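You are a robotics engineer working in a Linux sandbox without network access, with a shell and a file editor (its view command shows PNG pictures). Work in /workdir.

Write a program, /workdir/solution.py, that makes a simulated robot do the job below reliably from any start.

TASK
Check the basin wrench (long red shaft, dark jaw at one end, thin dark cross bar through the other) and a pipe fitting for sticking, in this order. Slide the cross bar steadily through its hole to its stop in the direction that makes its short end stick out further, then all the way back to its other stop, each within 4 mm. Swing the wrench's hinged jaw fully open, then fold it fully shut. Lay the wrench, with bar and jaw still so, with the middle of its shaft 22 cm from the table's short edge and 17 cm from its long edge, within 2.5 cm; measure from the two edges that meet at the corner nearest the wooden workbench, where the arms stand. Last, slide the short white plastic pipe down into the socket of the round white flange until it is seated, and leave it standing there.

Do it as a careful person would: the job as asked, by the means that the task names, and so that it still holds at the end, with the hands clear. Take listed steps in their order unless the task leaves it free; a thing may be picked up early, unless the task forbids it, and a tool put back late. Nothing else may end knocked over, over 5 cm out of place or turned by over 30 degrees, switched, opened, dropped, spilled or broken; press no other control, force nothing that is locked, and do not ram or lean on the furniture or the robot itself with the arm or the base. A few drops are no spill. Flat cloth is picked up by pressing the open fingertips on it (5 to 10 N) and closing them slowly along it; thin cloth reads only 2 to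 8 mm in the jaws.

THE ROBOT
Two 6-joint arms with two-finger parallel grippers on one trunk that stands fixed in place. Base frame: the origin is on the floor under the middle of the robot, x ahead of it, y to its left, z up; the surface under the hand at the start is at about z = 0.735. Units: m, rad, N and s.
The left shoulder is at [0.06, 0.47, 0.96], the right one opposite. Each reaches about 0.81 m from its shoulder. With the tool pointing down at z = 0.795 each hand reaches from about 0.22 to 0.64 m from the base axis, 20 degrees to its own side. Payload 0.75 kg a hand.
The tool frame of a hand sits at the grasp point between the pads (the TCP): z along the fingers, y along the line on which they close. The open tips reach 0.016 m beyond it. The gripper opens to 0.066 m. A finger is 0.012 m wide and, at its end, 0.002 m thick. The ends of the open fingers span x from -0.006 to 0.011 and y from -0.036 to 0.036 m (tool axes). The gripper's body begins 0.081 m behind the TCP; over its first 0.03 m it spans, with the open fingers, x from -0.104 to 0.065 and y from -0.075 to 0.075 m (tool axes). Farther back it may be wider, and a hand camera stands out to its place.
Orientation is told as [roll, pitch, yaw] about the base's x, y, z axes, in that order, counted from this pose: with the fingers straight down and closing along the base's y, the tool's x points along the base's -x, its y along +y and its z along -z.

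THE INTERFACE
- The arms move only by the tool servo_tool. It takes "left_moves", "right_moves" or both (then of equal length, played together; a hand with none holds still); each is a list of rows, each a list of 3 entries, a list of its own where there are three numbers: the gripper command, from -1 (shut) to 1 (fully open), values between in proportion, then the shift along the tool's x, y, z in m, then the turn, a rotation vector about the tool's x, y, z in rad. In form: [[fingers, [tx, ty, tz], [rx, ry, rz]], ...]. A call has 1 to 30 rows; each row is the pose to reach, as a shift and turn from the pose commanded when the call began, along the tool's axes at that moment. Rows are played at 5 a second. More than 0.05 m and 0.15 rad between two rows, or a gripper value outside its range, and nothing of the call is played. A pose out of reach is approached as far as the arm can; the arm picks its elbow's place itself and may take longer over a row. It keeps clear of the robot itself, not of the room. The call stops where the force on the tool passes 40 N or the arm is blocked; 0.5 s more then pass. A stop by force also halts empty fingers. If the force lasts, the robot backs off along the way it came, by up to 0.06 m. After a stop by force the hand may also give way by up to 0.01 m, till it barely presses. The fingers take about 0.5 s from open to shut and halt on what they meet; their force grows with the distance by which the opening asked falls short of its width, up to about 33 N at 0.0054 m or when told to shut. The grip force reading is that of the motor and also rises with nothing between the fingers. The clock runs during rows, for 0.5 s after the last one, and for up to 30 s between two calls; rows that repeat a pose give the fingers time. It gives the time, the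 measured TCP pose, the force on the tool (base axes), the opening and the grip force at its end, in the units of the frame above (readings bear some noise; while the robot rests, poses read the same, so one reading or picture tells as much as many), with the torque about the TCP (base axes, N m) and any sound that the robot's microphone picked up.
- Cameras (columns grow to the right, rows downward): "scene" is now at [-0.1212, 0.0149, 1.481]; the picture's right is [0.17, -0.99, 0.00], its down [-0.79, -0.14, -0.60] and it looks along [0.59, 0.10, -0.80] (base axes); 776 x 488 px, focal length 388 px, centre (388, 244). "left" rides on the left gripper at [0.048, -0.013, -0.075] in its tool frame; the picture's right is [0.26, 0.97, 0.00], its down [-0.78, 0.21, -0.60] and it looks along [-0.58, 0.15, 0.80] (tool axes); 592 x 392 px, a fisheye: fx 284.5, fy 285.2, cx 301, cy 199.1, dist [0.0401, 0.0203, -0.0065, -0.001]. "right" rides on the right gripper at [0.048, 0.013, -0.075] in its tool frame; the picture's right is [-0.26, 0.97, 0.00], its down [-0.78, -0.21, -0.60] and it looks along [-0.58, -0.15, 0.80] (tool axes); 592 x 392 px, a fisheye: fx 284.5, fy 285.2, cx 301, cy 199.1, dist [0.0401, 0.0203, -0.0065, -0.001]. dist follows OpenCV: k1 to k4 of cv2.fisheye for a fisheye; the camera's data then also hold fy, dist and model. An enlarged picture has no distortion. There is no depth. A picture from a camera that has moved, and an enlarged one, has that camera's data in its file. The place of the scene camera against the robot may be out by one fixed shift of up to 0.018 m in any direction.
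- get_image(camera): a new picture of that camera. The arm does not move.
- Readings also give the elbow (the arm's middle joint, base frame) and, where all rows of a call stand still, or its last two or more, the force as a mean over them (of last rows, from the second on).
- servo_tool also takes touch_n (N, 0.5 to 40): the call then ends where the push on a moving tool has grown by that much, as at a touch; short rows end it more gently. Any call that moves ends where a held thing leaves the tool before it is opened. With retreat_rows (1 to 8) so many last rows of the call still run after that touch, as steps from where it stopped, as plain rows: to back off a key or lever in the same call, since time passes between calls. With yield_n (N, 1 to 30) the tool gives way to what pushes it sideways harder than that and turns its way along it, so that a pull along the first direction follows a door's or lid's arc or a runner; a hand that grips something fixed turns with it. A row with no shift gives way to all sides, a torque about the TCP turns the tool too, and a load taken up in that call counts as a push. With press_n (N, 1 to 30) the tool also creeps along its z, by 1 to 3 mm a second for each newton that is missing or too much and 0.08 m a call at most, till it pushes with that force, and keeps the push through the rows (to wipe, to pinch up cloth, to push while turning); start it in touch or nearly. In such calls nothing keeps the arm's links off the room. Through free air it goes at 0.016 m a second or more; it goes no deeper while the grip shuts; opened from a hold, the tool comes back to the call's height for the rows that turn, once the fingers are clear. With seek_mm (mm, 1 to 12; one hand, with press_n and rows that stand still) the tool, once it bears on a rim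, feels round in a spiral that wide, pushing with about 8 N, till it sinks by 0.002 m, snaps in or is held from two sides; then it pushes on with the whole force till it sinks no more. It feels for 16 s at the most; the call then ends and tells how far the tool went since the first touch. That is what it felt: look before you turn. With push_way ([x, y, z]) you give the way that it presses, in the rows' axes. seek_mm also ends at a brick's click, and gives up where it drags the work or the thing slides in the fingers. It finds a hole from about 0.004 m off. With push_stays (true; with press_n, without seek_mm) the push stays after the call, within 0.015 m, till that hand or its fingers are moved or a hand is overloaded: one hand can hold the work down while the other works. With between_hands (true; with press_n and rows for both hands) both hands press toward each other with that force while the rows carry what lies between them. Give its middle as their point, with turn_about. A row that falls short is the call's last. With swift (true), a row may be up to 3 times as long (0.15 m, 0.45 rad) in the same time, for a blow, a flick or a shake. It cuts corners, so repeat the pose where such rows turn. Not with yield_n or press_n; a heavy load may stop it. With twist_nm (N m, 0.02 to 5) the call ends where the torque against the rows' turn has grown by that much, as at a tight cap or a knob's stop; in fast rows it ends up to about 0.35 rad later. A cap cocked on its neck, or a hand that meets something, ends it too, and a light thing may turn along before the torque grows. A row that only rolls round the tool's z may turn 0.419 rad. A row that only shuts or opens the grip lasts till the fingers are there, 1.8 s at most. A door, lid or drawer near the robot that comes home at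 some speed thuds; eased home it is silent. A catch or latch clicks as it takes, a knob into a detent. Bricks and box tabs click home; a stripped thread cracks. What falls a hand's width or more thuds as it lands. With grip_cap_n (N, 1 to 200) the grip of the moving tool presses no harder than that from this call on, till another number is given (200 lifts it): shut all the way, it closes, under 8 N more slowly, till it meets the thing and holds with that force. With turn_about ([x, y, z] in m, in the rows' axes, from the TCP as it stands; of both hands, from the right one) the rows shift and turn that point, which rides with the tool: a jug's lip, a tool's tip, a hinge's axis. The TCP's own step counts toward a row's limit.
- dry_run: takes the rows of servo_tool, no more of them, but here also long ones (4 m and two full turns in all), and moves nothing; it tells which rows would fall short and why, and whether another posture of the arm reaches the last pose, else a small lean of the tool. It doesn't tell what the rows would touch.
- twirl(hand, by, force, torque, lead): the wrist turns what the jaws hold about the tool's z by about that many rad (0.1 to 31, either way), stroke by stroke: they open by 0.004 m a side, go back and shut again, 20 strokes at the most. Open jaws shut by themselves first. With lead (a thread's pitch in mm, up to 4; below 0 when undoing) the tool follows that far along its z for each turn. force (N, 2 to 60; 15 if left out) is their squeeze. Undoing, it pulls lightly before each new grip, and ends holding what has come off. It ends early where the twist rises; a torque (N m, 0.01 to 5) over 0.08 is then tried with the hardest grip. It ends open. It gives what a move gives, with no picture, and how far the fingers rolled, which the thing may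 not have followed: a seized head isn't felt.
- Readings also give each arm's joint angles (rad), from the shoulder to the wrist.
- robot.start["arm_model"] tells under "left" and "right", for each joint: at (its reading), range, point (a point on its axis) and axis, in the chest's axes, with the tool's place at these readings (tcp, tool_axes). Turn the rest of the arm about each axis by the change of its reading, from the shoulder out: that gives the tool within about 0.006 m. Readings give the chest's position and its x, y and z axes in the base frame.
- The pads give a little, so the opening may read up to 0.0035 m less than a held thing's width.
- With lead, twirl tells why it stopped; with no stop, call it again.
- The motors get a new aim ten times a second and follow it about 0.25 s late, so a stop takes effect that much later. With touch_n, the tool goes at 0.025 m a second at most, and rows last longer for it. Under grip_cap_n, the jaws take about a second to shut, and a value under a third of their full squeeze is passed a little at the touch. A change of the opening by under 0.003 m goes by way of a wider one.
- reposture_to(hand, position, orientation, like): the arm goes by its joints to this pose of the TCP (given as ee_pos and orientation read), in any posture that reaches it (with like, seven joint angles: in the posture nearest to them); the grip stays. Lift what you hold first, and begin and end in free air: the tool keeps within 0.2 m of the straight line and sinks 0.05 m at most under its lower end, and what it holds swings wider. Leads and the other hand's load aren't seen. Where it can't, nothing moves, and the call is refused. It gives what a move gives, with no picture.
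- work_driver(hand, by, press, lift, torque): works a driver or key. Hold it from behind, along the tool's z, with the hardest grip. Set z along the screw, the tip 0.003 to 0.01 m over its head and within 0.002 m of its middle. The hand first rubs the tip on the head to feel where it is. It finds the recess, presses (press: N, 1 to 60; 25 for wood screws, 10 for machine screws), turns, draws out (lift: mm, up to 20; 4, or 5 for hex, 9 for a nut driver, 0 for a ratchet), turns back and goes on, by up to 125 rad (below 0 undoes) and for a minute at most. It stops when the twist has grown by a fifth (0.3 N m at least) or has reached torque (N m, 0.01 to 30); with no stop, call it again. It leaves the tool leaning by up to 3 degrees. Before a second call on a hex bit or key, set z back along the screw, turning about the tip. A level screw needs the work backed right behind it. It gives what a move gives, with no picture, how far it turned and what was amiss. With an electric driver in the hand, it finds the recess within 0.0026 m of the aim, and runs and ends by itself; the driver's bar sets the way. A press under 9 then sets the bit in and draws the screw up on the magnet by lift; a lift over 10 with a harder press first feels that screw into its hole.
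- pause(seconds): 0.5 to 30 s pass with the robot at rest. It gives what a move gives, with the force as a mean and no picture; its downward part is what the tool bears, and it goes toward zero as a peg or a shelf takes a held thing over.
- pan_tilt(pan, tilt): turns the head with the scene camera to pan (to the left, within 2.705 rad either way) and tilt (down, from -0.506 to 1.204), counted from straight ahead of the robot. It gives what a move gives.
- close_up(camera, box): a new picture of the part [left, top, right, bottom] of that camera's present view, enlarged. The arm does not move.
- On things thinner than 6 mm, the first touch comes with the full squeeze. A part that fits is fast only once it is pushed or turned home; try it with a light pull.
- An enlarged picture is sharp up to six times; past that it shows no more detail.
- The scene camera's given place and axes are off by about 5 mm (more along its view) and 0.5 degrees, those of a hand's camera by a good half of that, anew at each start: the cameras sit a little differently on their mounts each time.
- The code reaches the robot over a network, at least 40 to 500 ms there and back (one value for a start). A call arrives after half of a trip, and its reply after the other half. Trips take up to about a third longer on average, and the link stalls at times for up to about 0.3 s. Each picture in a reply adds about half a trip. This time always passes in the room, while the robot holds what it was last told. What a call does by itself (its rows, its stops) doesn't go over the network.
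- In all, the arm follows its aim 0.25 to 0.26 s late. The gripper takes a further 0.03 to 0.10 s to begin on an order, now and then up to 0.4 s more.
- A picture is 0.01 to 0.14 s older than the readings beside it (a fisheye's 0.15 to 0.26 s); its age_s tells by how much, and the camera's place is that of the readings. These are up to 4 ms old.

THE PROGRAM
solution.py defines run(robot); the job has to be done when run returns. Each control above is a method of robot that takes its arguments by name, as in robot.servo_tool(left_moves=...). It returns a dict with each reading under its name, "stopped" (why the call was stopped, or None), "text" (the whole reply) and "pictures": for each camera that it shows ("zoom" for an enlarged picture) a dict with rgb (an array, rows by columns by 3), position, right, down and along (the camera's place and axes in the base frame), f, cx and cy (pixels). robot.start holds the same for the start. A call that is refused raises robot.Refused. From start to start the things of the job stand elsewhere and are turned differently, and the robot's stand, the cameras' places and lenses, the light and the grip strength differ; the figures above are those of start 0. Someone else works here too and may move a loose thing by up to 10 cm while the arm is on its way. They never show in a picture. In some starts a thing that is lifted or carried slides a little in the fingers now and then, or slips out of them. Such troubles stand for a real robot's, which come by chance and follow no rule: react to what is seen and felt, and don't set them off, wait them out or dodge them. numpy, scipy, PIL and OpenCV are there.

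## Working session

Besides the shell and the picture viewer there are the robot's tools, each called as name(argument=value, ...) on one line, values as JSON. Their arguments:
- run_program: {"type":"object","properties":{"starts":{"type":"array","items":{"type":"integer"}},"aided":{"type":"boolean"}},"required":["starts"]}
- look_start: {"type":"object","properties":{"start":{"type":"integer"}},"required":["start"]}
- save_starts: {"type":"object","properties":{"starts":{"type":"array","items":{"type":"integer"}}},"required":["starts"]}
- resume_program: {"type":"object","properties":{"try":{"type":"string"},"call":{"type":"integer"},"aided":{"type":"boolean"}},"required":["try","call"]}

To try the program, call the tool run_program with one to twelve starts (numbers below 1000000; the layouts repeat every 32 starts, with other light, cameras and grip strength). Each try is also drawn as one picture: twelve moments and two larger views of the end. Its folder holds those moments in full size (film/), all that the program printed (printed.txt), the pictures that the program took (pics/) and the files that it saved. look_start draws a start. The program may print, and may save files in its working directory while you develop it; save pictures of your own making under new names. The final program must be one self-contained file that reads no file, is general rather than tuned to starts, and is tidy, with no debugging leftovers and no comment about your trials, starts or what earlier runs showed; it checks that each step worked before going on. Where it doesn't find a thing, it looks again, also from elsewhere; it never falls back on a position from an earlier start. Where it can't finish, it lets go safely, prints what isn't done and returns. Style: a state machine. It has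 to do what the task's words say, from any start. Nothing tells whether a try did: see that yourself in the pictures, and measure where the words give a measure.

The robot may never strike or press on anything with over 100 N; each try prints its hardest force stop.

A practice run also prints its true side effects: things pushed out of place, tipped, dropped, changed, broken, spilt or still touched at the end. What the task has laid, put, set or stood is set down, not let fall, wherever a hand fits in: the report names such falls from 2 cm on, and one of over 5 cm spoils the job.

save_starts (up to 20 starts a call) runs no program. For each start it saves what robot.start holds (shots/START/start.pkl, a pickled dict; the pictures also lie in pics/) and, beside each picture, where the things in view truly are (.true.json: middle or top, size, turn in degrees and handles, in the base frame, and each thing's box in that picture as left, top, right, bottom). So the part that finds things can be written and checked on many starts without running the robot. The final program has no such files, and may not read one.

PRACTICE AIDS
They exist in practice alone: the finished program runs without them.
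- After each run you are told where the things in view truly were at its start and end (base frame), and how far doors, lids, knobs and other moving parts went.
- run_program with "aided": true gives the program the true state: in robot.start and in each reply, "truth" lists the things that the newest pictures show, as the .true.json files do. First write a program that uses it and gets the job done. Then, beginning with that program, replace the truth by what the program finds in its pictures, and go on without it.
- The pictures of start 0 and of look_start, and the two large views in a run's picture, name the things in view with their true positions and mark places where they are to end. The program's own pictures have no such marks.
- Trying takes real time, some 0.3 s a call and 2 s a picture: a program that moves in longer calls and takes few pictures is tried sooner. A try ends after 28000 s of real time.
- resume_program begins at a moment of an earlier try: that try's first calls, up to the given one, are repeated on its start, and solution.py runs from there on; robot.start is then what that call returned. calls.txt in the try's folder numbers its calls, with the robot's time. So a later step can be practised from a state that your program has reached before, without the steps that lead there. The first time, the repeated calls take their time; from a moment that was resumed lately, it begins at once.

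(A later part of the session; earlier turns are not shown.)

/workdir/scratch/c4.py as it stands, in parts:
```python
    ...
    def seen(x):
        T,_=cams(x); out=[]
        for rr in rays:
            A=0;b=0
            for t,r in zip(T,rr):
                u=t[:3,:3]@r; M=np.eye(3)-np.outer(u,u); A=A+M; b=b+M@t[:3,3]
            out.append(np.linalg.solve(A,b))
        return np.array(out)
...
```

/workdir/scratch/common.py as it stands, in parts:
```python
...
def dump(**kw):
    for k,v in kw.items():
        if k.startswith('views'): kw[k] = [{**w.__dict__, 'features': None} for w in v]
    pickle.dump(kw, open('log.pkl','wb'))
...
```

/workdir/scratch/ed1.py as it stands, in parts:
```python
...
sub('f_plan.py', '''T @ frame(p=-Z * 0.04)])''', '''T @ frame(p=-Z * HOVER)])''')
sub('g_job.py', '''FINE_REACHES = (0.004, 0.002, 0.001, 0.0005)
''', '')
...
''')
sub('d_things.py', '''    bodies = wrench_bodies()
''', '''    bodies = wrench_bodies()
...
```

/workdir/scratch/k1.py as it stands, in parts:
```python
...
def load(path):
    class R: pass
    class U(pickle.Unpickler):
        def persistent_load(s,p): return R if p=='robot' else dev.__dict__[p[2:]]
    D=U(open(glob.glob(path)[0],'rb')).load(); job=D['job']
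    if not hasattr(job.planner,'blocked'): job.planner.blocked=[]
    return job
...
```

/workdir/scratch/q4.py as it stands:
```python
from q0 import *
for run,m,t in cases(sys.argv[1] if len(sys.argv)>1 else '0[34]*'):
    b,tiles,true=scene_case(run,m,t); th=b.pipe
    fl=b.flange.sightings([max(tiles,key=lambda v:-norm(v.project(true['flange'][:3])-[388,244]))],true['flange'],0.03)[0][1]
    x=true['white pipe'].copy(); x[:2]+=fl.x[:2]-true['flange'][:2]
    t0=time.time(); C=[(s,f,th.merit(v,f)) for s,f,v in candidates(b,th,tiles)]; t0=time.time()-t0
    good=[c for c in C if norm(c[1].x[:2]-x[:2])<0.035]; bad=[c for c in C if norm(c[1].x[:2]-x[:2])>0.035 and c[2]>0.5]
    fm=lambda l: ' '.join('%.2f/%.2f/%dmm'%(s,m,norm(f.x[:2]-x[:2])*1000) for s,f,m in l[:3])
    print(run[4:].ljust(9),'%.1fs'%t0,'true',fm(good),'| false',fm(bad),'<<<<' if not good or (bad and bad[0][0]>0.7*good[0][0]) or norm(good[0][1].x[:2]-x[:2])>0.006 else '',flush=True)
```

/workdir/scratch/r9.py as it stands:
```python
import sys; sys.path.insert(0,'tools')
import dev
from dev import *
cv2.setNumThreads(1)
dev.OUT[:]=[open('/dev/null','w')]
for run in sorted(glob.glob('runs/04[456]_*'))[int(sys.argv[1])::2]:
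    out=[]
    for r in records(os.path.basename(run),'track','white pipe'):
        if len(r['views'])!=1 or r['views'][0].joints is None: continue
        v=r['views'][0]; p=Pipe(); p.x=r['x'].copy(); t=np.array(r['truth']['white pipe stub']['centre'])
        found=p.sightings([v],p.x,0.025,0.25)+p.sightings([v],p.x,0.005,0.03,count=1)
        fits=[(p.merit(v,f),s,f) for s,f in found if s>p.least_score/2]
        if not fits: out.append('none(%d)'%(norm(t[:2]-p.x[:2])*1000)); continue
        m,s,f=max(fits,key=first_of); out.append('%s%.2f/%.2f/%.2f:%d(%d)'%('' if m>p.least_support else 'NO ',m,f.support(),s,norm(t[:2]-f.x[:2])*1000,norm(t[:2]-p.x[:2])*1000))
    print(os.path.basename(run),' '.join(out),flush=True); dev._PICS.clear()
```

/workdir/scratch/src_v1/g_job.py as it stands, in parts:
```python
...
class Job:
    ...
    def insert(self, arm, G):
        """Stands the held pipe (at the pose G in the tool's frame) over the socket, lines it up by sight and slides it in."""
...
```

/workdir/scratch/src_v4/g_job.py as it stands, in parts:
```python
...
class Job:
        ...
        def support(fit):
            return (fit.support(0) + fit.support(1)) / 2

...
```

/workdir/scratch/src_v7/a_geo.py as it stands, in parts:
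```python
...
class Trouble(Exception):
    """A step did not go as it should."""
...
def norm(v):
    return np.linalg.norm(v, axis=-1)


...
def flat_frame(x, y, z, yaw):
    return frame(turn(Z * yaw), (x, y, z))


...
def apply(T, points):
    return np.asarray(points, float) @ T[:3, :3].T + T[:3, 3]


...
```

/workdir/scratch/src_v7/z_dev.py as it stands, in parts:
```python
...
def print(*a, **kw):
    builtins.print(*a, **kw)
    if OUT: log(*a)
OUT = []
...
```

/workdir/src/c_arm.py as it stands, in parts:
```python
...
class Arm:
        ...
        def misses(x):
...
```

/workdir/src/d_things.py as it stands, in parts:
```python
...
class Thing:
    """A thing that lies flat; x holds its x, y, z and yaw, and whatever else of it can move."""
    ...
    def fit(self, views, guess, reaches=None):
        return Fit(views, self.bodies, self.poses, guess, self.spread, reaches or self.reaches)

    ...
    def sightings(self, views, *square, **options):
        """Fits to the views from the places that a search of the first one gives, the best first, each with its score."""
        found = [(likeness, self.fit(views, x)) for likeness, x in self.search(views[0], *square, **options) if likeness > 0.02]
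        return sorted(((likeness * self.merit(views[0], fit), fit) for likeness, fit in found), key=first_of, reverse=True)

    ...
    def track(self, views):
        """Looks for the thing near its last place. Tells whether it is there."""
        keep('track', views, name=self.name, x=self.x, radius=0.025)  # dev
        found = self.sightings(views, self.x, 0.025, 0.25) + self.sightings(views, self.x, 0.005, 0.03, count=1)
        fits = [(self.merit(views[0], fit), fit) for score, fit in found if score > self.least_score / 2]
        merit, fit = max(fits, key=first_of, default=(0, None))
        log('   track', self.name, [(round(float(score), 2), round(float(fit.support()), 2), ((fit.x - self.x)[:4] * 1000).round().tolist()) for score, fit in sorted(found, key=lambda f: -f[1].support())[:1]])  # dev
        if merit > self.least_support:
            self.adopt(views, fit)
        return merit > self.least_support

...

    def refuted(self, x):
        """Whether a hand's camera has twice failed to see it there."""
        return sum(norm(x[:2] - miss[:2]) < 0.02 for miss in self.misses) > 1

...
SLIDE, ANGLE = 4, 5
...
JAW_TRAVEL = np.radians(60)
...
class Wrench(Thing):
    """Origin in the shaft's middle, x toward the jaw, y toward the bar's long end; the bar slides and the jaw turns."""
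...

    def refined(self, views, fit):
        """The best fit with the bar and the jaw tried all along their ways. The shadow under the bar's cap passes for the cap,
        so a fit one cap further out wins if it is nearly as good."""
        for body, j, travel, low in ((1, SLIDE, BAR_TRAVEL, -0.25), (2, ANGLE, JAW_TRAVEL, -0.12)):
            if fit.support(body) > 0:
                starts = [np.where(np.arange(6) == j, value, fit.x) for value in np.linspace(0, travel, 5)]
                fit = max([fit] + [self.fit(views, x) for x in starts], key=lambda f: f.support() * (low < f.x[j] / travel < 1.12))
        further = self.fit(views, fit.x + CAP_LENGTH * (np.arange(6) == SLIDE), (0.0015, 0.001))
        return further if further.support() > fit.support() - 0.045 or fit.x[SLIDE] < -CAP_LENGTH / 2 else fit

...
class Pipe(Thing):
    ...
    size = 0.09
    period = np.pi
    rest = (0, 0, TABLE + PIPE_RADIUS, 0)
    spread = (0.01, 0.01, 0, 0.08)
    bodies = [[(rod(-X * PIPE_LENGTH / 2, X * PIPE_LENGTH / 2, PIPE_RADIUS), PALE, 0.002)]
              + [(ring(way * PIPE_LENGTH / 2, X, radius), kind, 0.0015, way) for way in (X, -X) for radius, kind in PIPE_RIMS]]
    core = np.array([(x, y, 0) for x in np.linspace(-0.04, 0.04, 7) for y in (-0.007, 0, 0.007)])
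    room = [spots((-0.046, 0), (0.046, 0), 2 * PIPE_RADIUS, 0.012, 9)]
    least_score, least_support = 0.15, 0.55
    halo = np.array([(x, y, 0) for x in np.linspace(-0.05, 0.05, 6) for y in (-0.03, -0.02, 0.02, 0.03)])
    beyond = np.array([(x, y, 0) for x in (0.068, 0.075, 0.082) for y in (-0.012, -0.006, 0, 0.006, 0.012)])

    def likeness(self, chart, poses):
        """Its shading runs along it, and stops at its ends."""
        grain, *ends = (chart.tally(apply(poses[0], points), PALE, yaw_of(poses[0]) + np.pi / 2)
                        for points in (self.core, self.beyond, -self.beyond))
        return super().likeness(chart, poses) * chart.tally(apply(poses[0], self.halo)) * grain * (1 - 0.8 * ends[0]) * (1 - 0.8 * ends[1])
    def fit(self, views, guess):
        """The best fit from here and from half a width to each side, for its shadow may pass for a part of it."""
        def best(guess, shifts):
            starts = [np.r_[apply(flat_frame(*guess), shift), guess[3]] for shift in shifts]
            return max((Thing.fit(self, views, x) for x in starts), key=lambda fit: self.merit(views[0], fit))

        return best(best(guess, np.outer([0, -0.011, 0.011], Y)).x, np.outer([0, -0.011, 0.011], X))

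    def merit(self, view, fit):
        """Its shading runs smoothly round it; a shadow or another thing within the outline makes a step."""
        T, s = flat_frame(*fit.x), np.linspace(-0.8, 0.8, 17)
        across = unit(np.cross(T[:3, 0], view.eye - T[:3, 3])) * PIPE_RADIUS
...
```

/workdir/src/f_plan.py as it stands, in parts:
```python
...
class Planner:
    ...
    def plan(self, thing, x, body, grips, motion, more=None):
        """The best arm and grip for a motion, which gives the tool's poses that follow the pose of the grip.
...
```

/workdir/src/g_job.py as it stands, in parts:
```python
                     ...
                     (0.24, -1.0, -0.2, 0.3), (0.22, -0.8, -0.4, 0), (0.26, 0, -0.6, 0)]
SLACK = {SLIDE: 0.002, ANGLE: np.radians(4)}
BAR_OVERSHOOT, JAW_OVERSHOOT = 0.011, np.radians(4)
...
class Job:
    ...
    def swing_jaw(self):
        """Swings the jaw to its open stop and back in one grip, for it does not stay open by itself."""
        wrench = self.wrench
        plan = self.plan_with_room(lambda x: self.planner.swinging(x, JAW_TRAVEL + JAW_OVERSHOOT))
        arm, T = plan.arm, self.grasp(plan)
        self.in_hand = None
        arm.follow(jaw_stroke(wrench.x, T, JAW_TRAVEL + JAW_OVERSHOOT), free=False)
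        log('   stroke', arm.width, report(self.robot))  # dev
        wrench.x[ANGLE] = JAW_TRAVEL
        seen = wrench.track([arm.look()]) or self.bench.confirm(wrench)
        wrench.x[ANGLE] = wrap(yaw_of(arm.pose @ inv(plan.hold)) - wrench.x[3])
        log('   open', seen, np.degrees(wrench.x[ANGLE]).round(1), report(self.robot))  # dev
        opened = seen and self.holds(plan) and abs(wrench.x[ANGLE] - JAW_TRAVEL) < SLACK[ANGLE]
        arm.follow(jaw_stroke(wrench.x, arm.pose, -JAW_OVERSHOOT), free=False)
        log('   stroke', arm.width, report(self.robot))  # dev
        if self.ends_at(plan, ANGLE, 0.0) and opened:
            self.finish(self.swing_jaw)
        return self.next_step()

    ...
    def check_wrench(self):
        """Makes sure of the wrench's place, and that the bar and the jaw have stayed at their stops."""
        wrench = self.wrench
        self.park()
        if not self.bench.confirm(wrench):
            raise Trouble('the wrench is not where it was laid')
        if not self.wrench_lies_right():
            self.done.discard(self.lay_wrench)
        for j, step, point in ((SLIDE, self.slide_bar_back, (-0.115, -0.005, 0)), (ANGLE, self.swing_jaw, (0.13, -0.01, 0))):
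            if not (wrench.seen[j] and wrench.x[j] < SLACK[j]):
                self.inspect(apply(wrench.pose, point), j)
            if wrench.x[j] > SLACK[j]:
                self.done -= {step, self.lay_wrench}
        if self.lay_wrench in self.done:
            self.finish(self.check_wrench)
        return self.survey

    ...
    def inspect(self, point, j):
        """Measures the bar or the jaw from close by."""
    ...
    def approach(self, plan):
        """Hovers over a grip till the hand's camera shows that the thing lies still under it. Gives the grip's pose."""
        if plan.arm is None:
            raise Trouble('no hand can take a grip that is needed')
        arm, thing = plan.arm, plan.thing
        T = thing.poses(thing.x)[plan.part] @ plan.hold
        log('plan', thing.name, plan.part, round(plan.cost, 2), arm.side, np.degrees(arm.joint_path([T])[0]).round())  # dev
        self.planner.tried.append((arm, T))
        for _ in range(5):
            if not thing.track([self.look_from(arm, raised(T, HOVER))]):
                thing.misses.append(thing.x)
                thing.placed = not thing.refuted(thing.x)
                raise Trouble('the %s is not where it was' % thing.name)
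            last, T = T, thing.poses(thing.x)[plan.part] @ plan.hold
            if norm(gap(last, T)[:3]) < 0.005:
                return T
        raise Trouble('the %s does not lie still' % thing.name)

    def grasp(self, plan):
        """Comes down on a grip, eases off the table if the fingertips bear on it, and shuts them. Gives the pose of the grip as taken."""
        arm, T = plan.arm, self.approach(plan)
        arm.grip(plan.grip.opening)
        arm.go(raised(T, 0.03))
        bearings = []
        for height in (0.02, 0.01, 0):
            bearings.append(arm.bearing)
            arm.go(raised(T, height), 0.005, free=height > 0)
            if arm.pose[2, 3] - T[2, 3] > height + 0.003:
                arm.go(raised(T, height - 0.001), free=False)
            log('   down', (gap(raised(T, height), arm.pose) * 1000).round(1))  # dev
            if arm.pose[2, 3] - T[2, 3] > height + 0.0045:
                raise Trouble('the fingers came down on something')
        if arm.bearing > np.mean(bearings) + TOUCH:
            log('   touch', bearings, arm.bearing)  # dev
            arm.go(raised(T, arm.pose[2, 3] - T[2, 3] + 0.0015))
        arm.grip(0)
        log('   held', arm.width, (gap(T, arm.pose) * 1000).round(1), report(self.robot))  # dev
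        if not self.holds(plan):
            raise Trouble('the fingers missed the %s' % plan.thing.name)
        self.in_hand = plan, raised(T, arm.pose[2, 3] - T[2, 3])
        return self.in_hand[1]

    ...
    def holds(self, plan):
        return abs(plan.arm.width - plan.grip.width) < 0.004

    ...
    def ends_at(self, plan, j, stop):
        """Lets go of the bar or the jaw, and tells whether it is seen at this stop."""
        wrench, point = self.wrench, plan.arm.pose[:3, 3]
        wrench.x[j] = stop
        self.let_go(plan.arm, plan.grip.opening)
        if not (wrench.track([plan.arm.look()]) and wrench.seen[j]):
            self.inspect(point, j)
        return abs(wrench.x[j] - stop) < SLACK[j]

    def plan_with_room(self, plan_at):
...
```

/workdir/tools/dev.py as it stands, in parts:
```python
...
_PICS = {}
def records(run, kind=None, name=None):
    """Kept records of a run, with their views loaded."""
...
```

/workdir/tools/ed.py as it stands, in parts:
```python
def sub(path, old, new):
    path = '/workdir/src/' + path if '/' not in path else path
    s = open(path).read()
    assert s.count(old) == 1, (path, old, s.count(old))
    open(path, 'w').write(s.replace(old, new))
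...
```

View /workdir/scratch/r10.png

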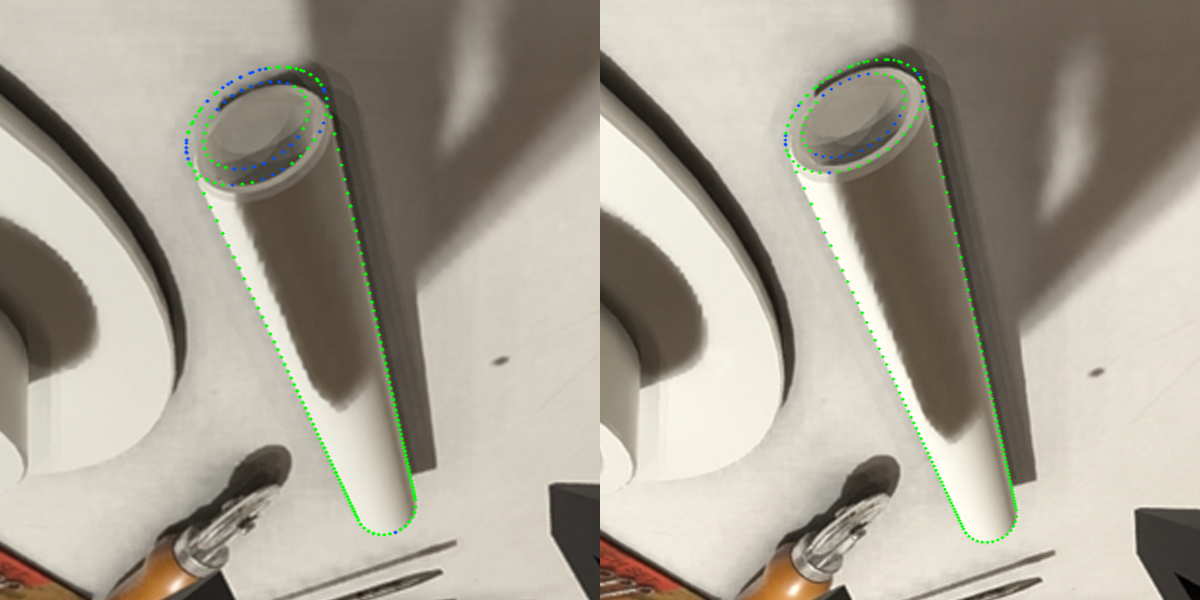

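```bash
cd /workdir; cat > scratch/ed2.py <<'EOF'
import sys; sys.path.insert(0,'tools')
from ed import *
sub('d_things.py', '''        """The best fit from here and from half a width to each side, for its shadow may pass for a part of it."""
        def best(guess, shifts):
            starts = [np.r_[apply(flat_frame(*guess), shift), guess[3]] for shift in shifts]
            return max((Thing.fit(self, views, x) for x in starts), key=lambda fit: self.merit(views[0], fit))

        return best(best(guess, np.outer([0, -0.011, 0.011], Y)).x, np.outer([0, -0.011, 0.011], X))

    def merit(self, view, fit):
        """Its shading runs smoothly round it; a shadow or another thing within the outline makes a step."""
''', '''        """The best fit from places across it, for its shadow may pass for a part of it, and then along it, for its ends are faint."""
        def best(guess, shifts, reaches):
            starts = [np.r_[apply(flat_frame(*guess), shift), guess[3]] for shift in shifts]
            return max((Thing.fit(self, views, x, reaches) for x in starts), key=lambda fit: self.merit(views[0], fit))

        across = best(guess, np.outer([0, -0.011, 0.011], Y), self.reaches)
        return best(across.x, np.outer([0, -1, 1, -2, 2, -3, 3, -4, 4], X * 0.003), self.reaches[2:])

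    def merit(self, view, fit):
        """Its shading runs smoothly round it, unless a hand's shadow lies on it; another thing within the outline makes a step."""
        if view.joints is not None:
            return fit.support()
''')
sub('g_job.py', '''        if not self.holds(plan):
            raise Trouble('the fingers missed the %s' % plan.thing.name)
''', '''        if not self.holds(plan):
            plan.thing.missed()
            raise Trouble('the fingers missed the %s' % plan.thing.name)
''')
sub('g_job.py', '''                thing.misses.append(thing.x)
                thing.placed = not thing.refuted(thing.x)
''', '''                thing.missed()
''')
sub('d_things.py', '''    def refuted(self, x):
        """Whether a hand's camera has twice failed to see it there."""
''', '''    def missed(self):
        self.misses.append(self.x)
        self.placed = not self.refuted(self.x)

    def refuted(self, x):
        """Whether a hand has twice failed to find it there."""
''')
EOF
python3 scratch/ed2.py
sed -i "s/norm(t\[:2\]-f.x\[:2\])\*1000,norm(t\[:2\]-p.x\[:2\])\*1000))$/norm(t[:2]-f.x[:2])*1000,norm(t[:2]-p.x[:2])*1000)+('<<%s'%((f.x-p.x)*1000).round() if norm(f.x[:2]-p.x[:2])>0.004 else ''))/" scratch/r9.py
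python3 scratch/r9.py 0 > scratch/r9_0.txt & python3 scratch/r9.py 1; wait; cat scratch/r9_0.txt
```

```text
044_start20 0.78/0.78/0.30:3(4)
044_start23 0.87/0.87/0.27:5(5)
044_start27 0.81/0.81/0.26:8(7)
044_start30 0.85/0.85/0.31:13(12)
045_start65 0.88/0.88/0.22:7(8)
045_start70 0.86/0.86/0.32:12(15)
045_start73 0.80/0.80/0.34:12(11)
045_start76 0.97/0.97/0.30:8(9) 0.97/0.97/0.59:8(10) 0.89/0.89/0.22:7(8)
045_start78 0.92/0.92/0.20:8(7)
045_start92 0.92/0.92/0.15:7(9)
046_start124 NO 0.39/0.39/0.09:334(317)<<[16.  9.  0. 21.] 0.58/0.58/0.12:335(317)<<[13. 22.  0. 22.] 0.62/0.62/0.10:314(335)<<[-27.  16.   0. -25.] NO 0.55/0.55/0.09:318(334)<<[-20.   8.   0.  -2.] NO 0.55/0.55/0.09:319(316)<<[-1. 17.  0. 73.] NO 0.49/0.49/0.10:321(317)<<[ 5. -2.  0.  2.] NO 0.55/0.55/0.20:314(316) 0.74/0.74/0.20:320(317)<<[3. 4. 0. 6.] 0.58/0.58/0.23:336(320)<<[17. -2.  0. 25.]
046_start156 0.92/0.92/0.14:11(8)
046_start80 0.74/0.74/0.25:5(5)<<[ 5. -5.  0. -0.] 0.78/0.78/0.27:5(5)<<[  2.  -4.   0. -61.] 0.92/0.92/0.40:5(6) 0.91/0.91/0.53:4(6) 0.85/0.85/0.38:4(4)
046_start92 0.91/0.91/0.12:8(9)
044_start19 0.83/0.83/0.18:8(9)
044_start21 0.97/0.97/0.57:19(18) 0.84/0.84/0.34:18(17) 0.83/0.83/0.29:18(18)
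044_start26 0.96/0.96/0.50:12(12) 0.96/0.96/0.57:13(12) 0.83/0.83/0.32:13(12)
044_start29 0.90/0.90/0.44:10(9) 0.89/0.89/0.46:9(12) 0.80/0.80/0.31:8(8)
045_start64 0.78/0.78/0.36:6(7) 0.90/0.90/0.34:6(5) 0.84/0.84/0.17:7(7)
045_start69 0.87/0.87/0.29:3(3)
045_start72 0.83/0.83/0.26:8(8)
045_start74 0.88/0.88/0.12:10(10)
045_start77 0.93/0.93/0.28:6(5)
045_start89 0.85/0.85/0.28:4(8)<<[ 4.  1.  0. 75.] 0.87/0.87/0.24:5(4)
046_start101 0.97/0.97/0.42:2(1) 0.96/0.96/0.48:2(2) 0.85/0.85/0.27:2(2) 0.86/0.86/0.29:2(11)<<[-11.  -1.   0.   1.]
046_start133 0.95/0.95/0.41:8(8) 0.98/0.98/0.54:7(7) 0.82/0.82/0.27:8(8) 0.87/0.87/0.33:8(8)<<[-6.  1.  0.  0.] 0.85/0.85/0.27:8(8)
046_start79 0.81/0.81/0.11:11(10)
046_start88 0.82/0.82/0.23:8(5)
046_start95 0.76/0.76/0.22:1(3)
```

```bash
cd /workdir/scratch; (cd ..; time python3 scratch/q4.py)
```

```text
start10   5.9s true 0.26/0.73/0mm 0.25/0.72/0mm 0.23/0.76/0mm | false 0.15/0.64/577mm 
start13   5.8s true 0.55/0.85/1mm 0.54/0.88/1mm 0.43/0.85/1mm | false 0.19/0.80/410mm 0.13/0.59/393mm 0.12/0.51/331mm 
start16   5.8s true 0.28/0.74/1mm 0.27/0.63/8mm 0.16/0.53/19mm | false 0.14/0.53/361mm 
start24   5.8s true 0.34/0.73/0mm 0.29/0.72/0mm 0.24/0.73/0mm | false 0.16/0.59/557mm 0.15/0.58/328mm 0.15/0.55/328mm 
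start31   5.8s true 0.42/0.81/0mm 0.34/0.71/14mm 0.31/0.64/2mm | false 0.14/0.58/485mm 
start37   5.7s true 0.40/0.93/1mm 0.32/0.93/1mm | false  
start4    5.8s true 0.66/0.91/1mm 0.52/0.91/1mm 0.38/0.91/1mm | false 0.13/0.54/377mm 
start8    5.8s true 0.31/0.80/1mm 0.31/0.80/1mm 0.29/0.78/1mm | false 0.15/0.55/407mm 0.15/0.56/629mm 
start11   6.0s true 0.41/0.85/0mm 0.34/0.82/0mm 0.33/0.82/0mm | false 0.13/0.54/243mm 
start12   6.0s true 0.41/0.75/0mm 0.33/0.79/0mm 0.24/0.75/0mm | false 0.12/0.50/384mm 
start13   7.1s true 0.55/0.85/1mm 0.54/0.88/1mm 0.43/0.84/1mm | false 0.19/0.80/410mm 0.13/0.59/393mm 0.12/0.51/331mm 
start15   6.5s true 0.32/0.73/10mm 0.31/0.79/1mm 0.27/0.79/1mm | false 0.15/0.63/578mm 0.13/0.52/226mm <<<<
start17   6.6s true 0.35/0.81/0mm 0.30/0.82/0mm 0.28/0.80/0mm | false 0.14/0.58/578mm 0.13/0.59/452mm 
start4    6.4s true 0.69/0.93/1mm 0.53/0.90/1mm 0.41/0.93/1mm | false  
start19   5.8s true 0.63/0.97/2mm 0.52/0.96/0mm 0.44/0.97/2mm | false 0.13/0.54/40mm 
start20   5.8s true 0.47/0.87/0mm 0.44/0.82/1mm 0.36/0.82/1mm | false 0.15/0.62/291mm 0.14/0.65/282mm 
start21   5.7s true 0.50/0.86/0mm 0.49/0.87/0mm 0.47/0.86/0mm | false 0.19/0.54/50mm 0.15/0.62/522mm 
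start23   5.8s true 0.44/0.82/1mm 0.43/0.69/5mm 0.41/0.69/5mm | false 0.15/0.62/299mm 0.13/0.52/327mm 
start26   5.4s true 0.41/0.79/1mm 0.39/0.81/0mm 0.35/0.79/1mm | false 0.17/0.70/531mm 0.14/0.57/263mm 
start27   5.1s true 0.43/0.78/2mm 0.36/0.74/2mm 0.35/0.78/2mm | false 0.15/0.58/357mm 0.12/0.51/399mm 
start29   5.1s true 0.40/0.84/1mm 0.38/0.79/0mm 0.37/0.84/1mm | false 0.13/0.52/274mm 
start30   5.1s true 0.48/0.87/0mm 0.47/0.85/0mm 0.46/0.86/0mm | false 0.13/0.55/412mm 
start64   5.1s true 0.40/0.75/0mm 0.35/0.70/14mm 0.30/0.69/14mm | false 0.16/0.58/490mm 0.15/0.59/493mm 0.13/0.53/265mm 
start65   4.8s true 0.50/0.84/0mm 0.47/0.85/0mm 0.41/0.84/0mm | false 0.18/0.59/291mm 0.15/0.56/298mm 
start69   5.0s true 0.34/0.88/1mm | false  
start70   5.9s true 0.55/0.90/0mm 0.46/0.87/0mm 0.41/0.86/0mm | false 0.14/0.55/301mm 
start72   5.8s true 0.29/0.77/3mm 0.28/0.73/3mm 0.26/0.77/3mm | false 0.16/0.58/405mm 0.16/0.62/631mm 0.14/0.62/323mm 
start73   5.7s true 0.37/0.79/0mm 0.33/0.75/3mm 0.28/0.79/0mm | false 0.14/0.57/274mm 0.14/0.59/561mm 
start74   5.9s true 0.25/0.73/1mm 0.23/0.73/1mm 0.20/0.73/1mm | false 0.17/0.78/382mm 0.17/0.69/535mm 0.16/0.68/181mm 
start76   6.0s true 0.42/0.78/0mm 0.32/0.79/0mm 0.31/0.79/0mm | false 0.16/0.56/248mm 0.16/0.55/248mm 
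start77   6.3s true 0.56/0.87/0mm 0.51/0.84/0mm 0.44/0.86/0mm | false 0.13/0.52/415mm 
start78   5.9s true 0.38/0.75/0mm 0.34/0.70/1mm 0.26/0.76/0mm | false 0.15/0.55/247mm 0.12/0.52/404mm 
start89   6.4s true 0.63/0.97/0mm 0.56/0.96/0mm 0.50/0.96/0mm | false 0.17/0.67/215mm 0.15/0.62/514mm 
start92   6.2s true 0.47/0.91/4mm 0.43/0.90/4mm 0.43/0.91/4mm | false 0.12/0.72/663mm 0.12/0.70/651mm 0.12/0.63/629mm 
start101  5.9s true 0.42/0.94/1mm 0.28/0.82/4mm | false  
start124  5.9s true 0.32/0.77/0mm 0.31/0.70/0mm | false 0.17/0.68/597mm 0.17/0.64/614mm 0.16/0.65/614mm 
start133  5.1s true 0.39/0.94/1mm 0.34/0.94/1mm | false  
start156  5.1s true 0.50/0.91/2mm 0.45/0.91/2mm | false 0.15/0.74/649mm 0.15/0.73/650mm 0.10/0.60/669mm 
start79   5.1s true 0.28/0.75/0mm 0.25/0.73/0mm 0.22/0.73/0mm | false 0.15/0.57/226mm 0.15/0.60/576mm 0.14/0.51/226mm 
start80   5.2s true 0.45/0.76/1mm 0.32/0.55/9mm 0.30/0.72/1mm | false 0.20/0.75/460mm 
start88   5.2s true 0.46/0.79/1mm 0.44/0.74/1mm 0.37/0.73/0mm | false 0.15/0.54/331mm 0.12/0.53/323mm 
start92   5.1s true 0.50/0.91/4mm 0.47/0.91/4mm 0.41/0.90/4mm | false 0.12/0.69/636mm 0.12/0.71/663mm 0.12/0.62/621mm 
start95   5.2s true 0.41/0.80/1mm 0.38/0.76/1mm 0.33/0.77/1mm | false 0.16/0.56/311mm 
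real	4m19.641s
user	4m11.651s
sys	0m8.938s
```

```bash
cd /workdir; sed -i 's/    least_score, least_support = 0.15, 0.55/    least_score, least_support = 0.19, 0.62/; s/if score > self.least_score \/ 2\]/if score > 0.45 * self.least_score]/' src/d_things.py; cat > scratch/r12.py <<'EOF'
import sys; sys.path.insert(0,'tools')
import dev
from dev import *
cv2.setNumThreads(1)
dev.OUT[:]=[open('/dev/null','w')]
rows=[]; rng=np.random.default_rng(0)
for run in sorted(glob.glob('runs/04[456]_*'))[int(sys.argv[1])::2]:
    last=None
    for r in records(os.path.basename(run),'track','basin wrench'):
        if len(r['views'])!=1: continue
        v=r['views'][0]; key=(r['truth']['basin wrench']['centre'])
        if v.joints is None:
            if key==last: continue
            last=key
        w=Wrench(); t=np.array(key)
        if norm(t[:2]-r['x'][:2])>0.03: continue
        for along in (0, rng.choice([-1,1])*rng.uniform(0.04,0.1)):
            w.x=r['x'].copy(); w.x[:3]=apply(w.pose,X*along)
            found=w.sightings([v],w.x,0.025,0.25)+w.sightings([v],w.x,0.005,0.03,count=1)
            fits=[(f.support(),s,f) for s,f in found if s>0.45*w.least_score]
            if not fits: rows.append((v.joints is None,along,0,0,[0,0,0],[0,0,0],v.path,v.width if hasattr(v,'width') else 0)); continue
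            m,s,f=max(fits,key=first_of)
            rows.append((v.joints is None,along,m,s,[f.support(b) for b in range(3)],[int((f.samples[:,0]==b).sum()) for b in range(3)],v.path,0))
    dev._PICS.clear()
pickle.dump(rows,open('scratch/r12_%s.pkl'%sys.argv[1],'wb'))
EOF
time (python3 scratch/r12.py 0 & python3 scratch/r12.py 1; wait)
cat > scratch/r13.py <<'EOF'
import pickle, numpy as np
R=sum([pickle.load(open('scratch/r12_%d.pkl'%h,'rb')) for h in (0,1)],[])
for scene in (True,False):
    T=[r for r in R if r[0]==scene and r[1]==0]; F=[r for r in R if r[0]==scene and r[1]!=0]
    print('scene' if scene else 'hand',len(T),'true support',np.percentile([r[2] for r in T],[0,1,5,25,50]).round(2),'false',np.percentile([r[2] for r in F],[50,75,90,95,99,100]).round(2),'accepted',sum(r[2]>0.4 for r in F))
    for r in sorted(T,key=lambda r:r[2])[:10]: print('   T %.2f %.2f'%r[2:4],np.round(r[4],2),r[5],r[6][14:])
    for r in sorted(F,key=lambda r:-r[2])[:14]: print('   F %d %.2f %.2f'%(r[1]*1000,*r[2:4]),np.round(r[4],2),r[5],r[6][14:])
EOF
python3 scratch/r13.py
```

```text
scene 71 true support [0.46 0.56 0.62 0.69 0.71] false [0.   0.   0.   0.4  0.48 0.49] accepted 4
   T 0.46 0.16 [0.5  0.4  0.45] [199, 150, 88] 046_start101/pics/241_zoom.png
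   T 0.61 0.34 [0.38 0.74 0.86] [196, 151, 98] 046_start80/pics/011_zoom.png
   T 0.62 0.43 [0.53 0.73 0.62] [192, 150, 94] 045_start92/pics/277_zoom.png
   T 0.62 0.40 [0.54 0.68 0.67] [193, 149, 97] 046_start92/pics/122_zoom.png
   T 0.62 0.32 [0.63 0.8  0.51] [195, 56, 96] 045_start69/pics/147_zoom.png
   T 0.66 0.37 [0.56 0.66 0.87] [194, 150, 100] 046_start88/pics/011_zoom.png
   T 0.67 0.31 [0.5  0.74 0.88] [196, 151, 98] 044_start21/pics/011_zoom.png
   T 0.67 0.39 [0.62 0.63 0.83] [196, 154, 92] 046_start101/pics/012_zoom.png
   T 0.67 0.34 [0.6  0.63 0.87] [196, 155, 92] 046_start133/pics/012_zoom.png
   T 0.67 0.33 [0.55 0.72 0.89] [199, 148, 81] 045_start92/pics/115_zoom.png
   F 45 0.49 0.16 [0.65 0.39 0.33] [190, 150, 90] 045_start89/pics/146_zoom.png
   F -70 0.47 0.18 [0.58 0.   0.29] [164, 0, 96] 045_start69/pics/147_zoom.png
   F -41 0.47 0.20 [0.58 0.43 0.3 ] [193, 127, 96] 044_start23/pics/011_zoom.png
   F 43 0.40 0.15 [0.55 0.32 0.22] [198, 126, 99] 046_start79/pics/011_zoom.png
   F -44 0.40 0.14 [0.62 0.15 0.3 ] [197, 137, 99] 045_start78/pics/011_zoom.png
   F -59 0.38 0.15 [0.49 0.   0.18] [173, 0, 92] 046_start133/pics/012_zoom.png
   F -93 0.38 0.12 [0.52 0.   0.16] [150, 0, 92] 045_start69/pics/012_zoom.png
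   F 56 0.00 0.00 [0 0 0] [0, 0, 0] 044_start19/pics/011_zoom.png
   F 91 0.00 0.00 [0 0 0] [0, 0, 0] 044_start19/pics/150_zoom.png
   F 81 0.00 0.00 [0 0 0] [0, 0, 0] 044_start19/pics/204_zoom.png
   F 79 0.00 0.00 [0 0 0] [0, 0, 0] 044_start21/pics/011_zoom.png
   F 63 0.00 0.00 [0 0 0] [0, 0, 0] 044_start21/pics/177_zoom.png
   F -53 0.00 0.00 [0 0 0] [0, 0, 0] 044_start26/pics/011_zoom.png
   F 57 0.00 0.00 [0 0 0] [0, 0, 0] 044_start26/pics/203_zoom.png
hand 316 true support [0.   0.47 0.54 0.6  0.64] false [0.   0.   0.43 0.45 0.62 0.76] accepted 41
   T 0.00 0.00 [0 0 0] [0, 0, 0] 045_start69/pics/146_zoom.png
   T 0.00 0.00 [0 0 0] [0, 0, 0] 046_start101/pics/240_zoom.png
   T 0.00 0.00 [0 0 0] [0, 0, 0] 044_start27/pics/123_zoom.png
   T 0.47 0.21 [0.3  0.   0.67] [112, 0, 97] 046_start88/pics/126_zoom.png
   T 0.48 0.22 [0.28 0.   0.72] [111, 0, 97] 046_start88/pics/110_zoom.png
   T 0.49 0.22 [0.4  0.   0.57] [59, 0, 70] 046_start133/pics/115_zoom.png
   T 0.50 0.22 [0.44 0.55 0.61] [179, 119, 32] 045_start78/pics/153_zoom.png
   T 0.51 0.30 [0.49 0.   0.53] [58, 0, 70] 046_start101/pics/221_zoom.png
   T 0.51 0.12 [0.35 0.   0.63] [39, 0, 58] 046_start156/pics/103_zoom.png
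   T 0.52 0.34 [0.35 0.57 0.77] [170, 127, 92] 046_start88/pics/151_zoom.png
   F -40 0.76 0.27 [0.46 0.93 0.  ] [81, 150, 0] 046_start88/pics/076_zoom.png
   F 40 0.65 0.22 [0.61 0.   0.68] [49, 0, 62] 045_start65/pics/118_zoom.png
   F -40 0.62 0.23 [0.49 0.81 0.  ] [131, 97, 0] 045_start70/pics/145_zoom.png
   F 42 0.62 0.35 [0.53 0.   0.78] [151, 0, 93] 044_start20/pics/075_zoom.png
   F -42 0.59 0.30 [0.47 0.   0.79] [150, 0, 93] 044_start19/pics/130_zoom.png
   F 49 0.59 0.28 [0.53 0.   0.69] [152, 0, 90] 044_start27/pics/135_zoom.png
   F 48 0.53 0.26 [0.56 0.   0.48] [156, 0, 93] 044_start23/pics/129_zoom.png
   F -45 0.52 0.26 [0.62 0.   0.37] [156, 0, 93] 044_start26/pics/201_zoom.png
   F -44 0.50 0.23 [0.65 0.   0.3 ] [144, 0, 104] 045_start69/pics/174_zoom.png
   F 40 0.48 0.22 [0.45 0.   0.51] [132, 0, 113] 044_start20/pics/129_zoom.png
   F -74 0.47 0.21 [0.69 0.   0.19] [123, 0, 92] 046_start156/pics/112_zoom.png
   F 50 0.47 0.16 [0.73 0.3  0.  ] [97, 143, 0] 045_start92/pics/163_zoom.png
   F -40 0.47 0.25 [0.51 0.   0.41] [141, 0, 93] 046_start101/pics/050_zoom.png
   F -98 0.46 0.20 [0.65 0.   0.18] [138, 0, 92] 045_start64/pics/149_zoom.png
real	2m49.832s
user	5m22.299s
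sys	0m5.042s
```

```bash
cd /workdir; cat >> scratch/r13.py <<'EOF'
print()
for scene in (True,False):
    T=[r for r in R if r[0]==scene and r[1]==0 and r[2]>0]; F=[r for r in R if r[0]==scene and r[1]!=0 and r[2]>0.4]
    print('ends true',np.sort([max(r[4][1:]) for r in T])[:14].round(2)); print('ends false',[(int(r[1]*1000),round(float(max(r[4][1:])),2)) for r in sorted(F,key=lambda r:-max(r[4][1:]))])
EOF
python3 scratch/r13.py | tail -4; grep -B3 -A6 "0.46, \[" runs/046_start101/out.txt | cut -c1-150 | head -40
```

```text
ends true [0.45 0.68 0.72 0.73 0.77 0.78 0.78 0.8  0.8  0.8  0.83 0.84 0.84 0.84]
ends false [(-41, 0.43), (45, 0.39), (43, 0.32), (-70, 0.29)]
ends true [0.53 0.53 0.54 0.55 0.56 0.56 0.56 0.57 0.57 0.57 0.57 0.59 0.59 0.59]
ends false [(-40, 0.93), (-40, 0.81), (-42, 0.79), (42, 0.78), (49, 0.69), (40, 0.68), (62, 0.53), (40, 0.51), (48, 0.48), (-40, 0.41), (63, 0.39), (-44, 0.39), (-44, 0.38), (-45, 0.37), (40, 0.37), (-80, 0.36), (-45, 0.36), (83, 0.34), (-41, 0.31), (-67, 0.31), (-53, 0.3), (-76, 0.3), (50, 0.3), (-44, 0.3), (-63, 0.27), (-93, 0.22), (-81, 0.22), (-78, 0.21), (-88, 0.2), (-65, 0.2), (-51, 0.2), (-98, 0.19), (-74, 0.19), (-98, 0.18), (-68, 0.17), (99, 0.16), (47, 0.15), (-90, 0.13), (82, 0.12), (50, 0.05), (69, 0.05)]
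   held 0.0275 [ -1.9  -1.9  -2.7 -10.    1.7   5.5] W 409,-162,745 y13 t2 | 0.0001 | 0.2 | P 252,-333,746 y-4 t0 | F 380,-293,751 y-90 t0
   stroke 0.0266 W 413,-164,747 y15 t8 | 0.0001 | 60.0 | P 252,-333,746 y-4 t0 | F 380,-293,751 y-90 t0
   track basin wrench []
   track basin wrench [(0.16, 0.46, [7.0, -3.0, 0.0, 49.0])]
   parts [0.53, 0.26, 0.5] [ 0.2  0.1  0.   1.   0.5 14.2] slide 4.1 jaw 55.6
   open True 60.2 W 413,-164,747 y15 t8 | 0.0001 | 60.0 | P 252,-333,746 y-4 t0 | F 380,-293,751 y-90 t0
   stroke 0.0279 W 412,-161,745 y16 t1 | 0.0001 | -0.0 | P 252,-333,746 y-4 t0 | F 380,-293,751 y-90 t0
   track basin wrench [(0.22, 0.65, [-8.0, 2.0, 0.0, -2.0])]
   parts [0.49, 0.0, 0.76] [ 0.2  0.3  0.   2.7 10.  10. ] slide 4.7 jaw 0.6
== lay_wrench W 412,-161,745 y15 t0 | 0.0001 | -0.0 | P 252,-333,746 y-4 t0 | F 380,-293,751 y-90 t0
```

```bash
cd /workdir; cat > scratch/ed3.py <<'EOF'
import sys; sys.path.insert(0,'tools')
from ed import *
sub('d_things.py', '''    def refined(self, views, fit):
''', '''    def merit(self, view, fit):
        """The shaft alone fits anywhere along itself, so the bar or the jaw must fit too."""
        return min(fit.support(), max(fit.support(1), fit.support(2)) - 0.04)

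    def refined(self, views, fit):
''')
sub('g_job.py', '''ANGLE: np.radians(4)}''', '''ANGLE: np.radians(3)}''')
sub('g_job.py', '''abs(wrench.x[ANGLE] - JAW_TRAVEL) < SLACK[ANGLE]''', '''wrench.x[ANGLE] > JAW_TRAVEL - SLACK[ANGLE]''')
sub('g_job.py', '''            if not (wrench.seen[j] and wrench.x[j] < SLACK[j]):
                self.inspect(apply(wrench.pose, point), j)
            if wrench.x[j] > SLACK[j]:
''', '''            slack = SLACK[j] * (1.0 if self.visits[self.check_wrench] == 1 else 1.5)
            if not (wrench.seen[j] and wrench.x[j] < slack):
                self.inspect(apply(wrench.pose, point), j)
            if wrench.x[j] > slack:
''')
sub('g_job.py', '''        return abs(wrench.x[j] - stop) < SLACK[j]
''', '''        return (wrench.x[j] > stop - SLACK[j]) if stop else (wrench.x[j] < SLACK[j])
''')
EOF
python3 scratch/ed3.py; tools/build.sh
```

```text
(no output)
```

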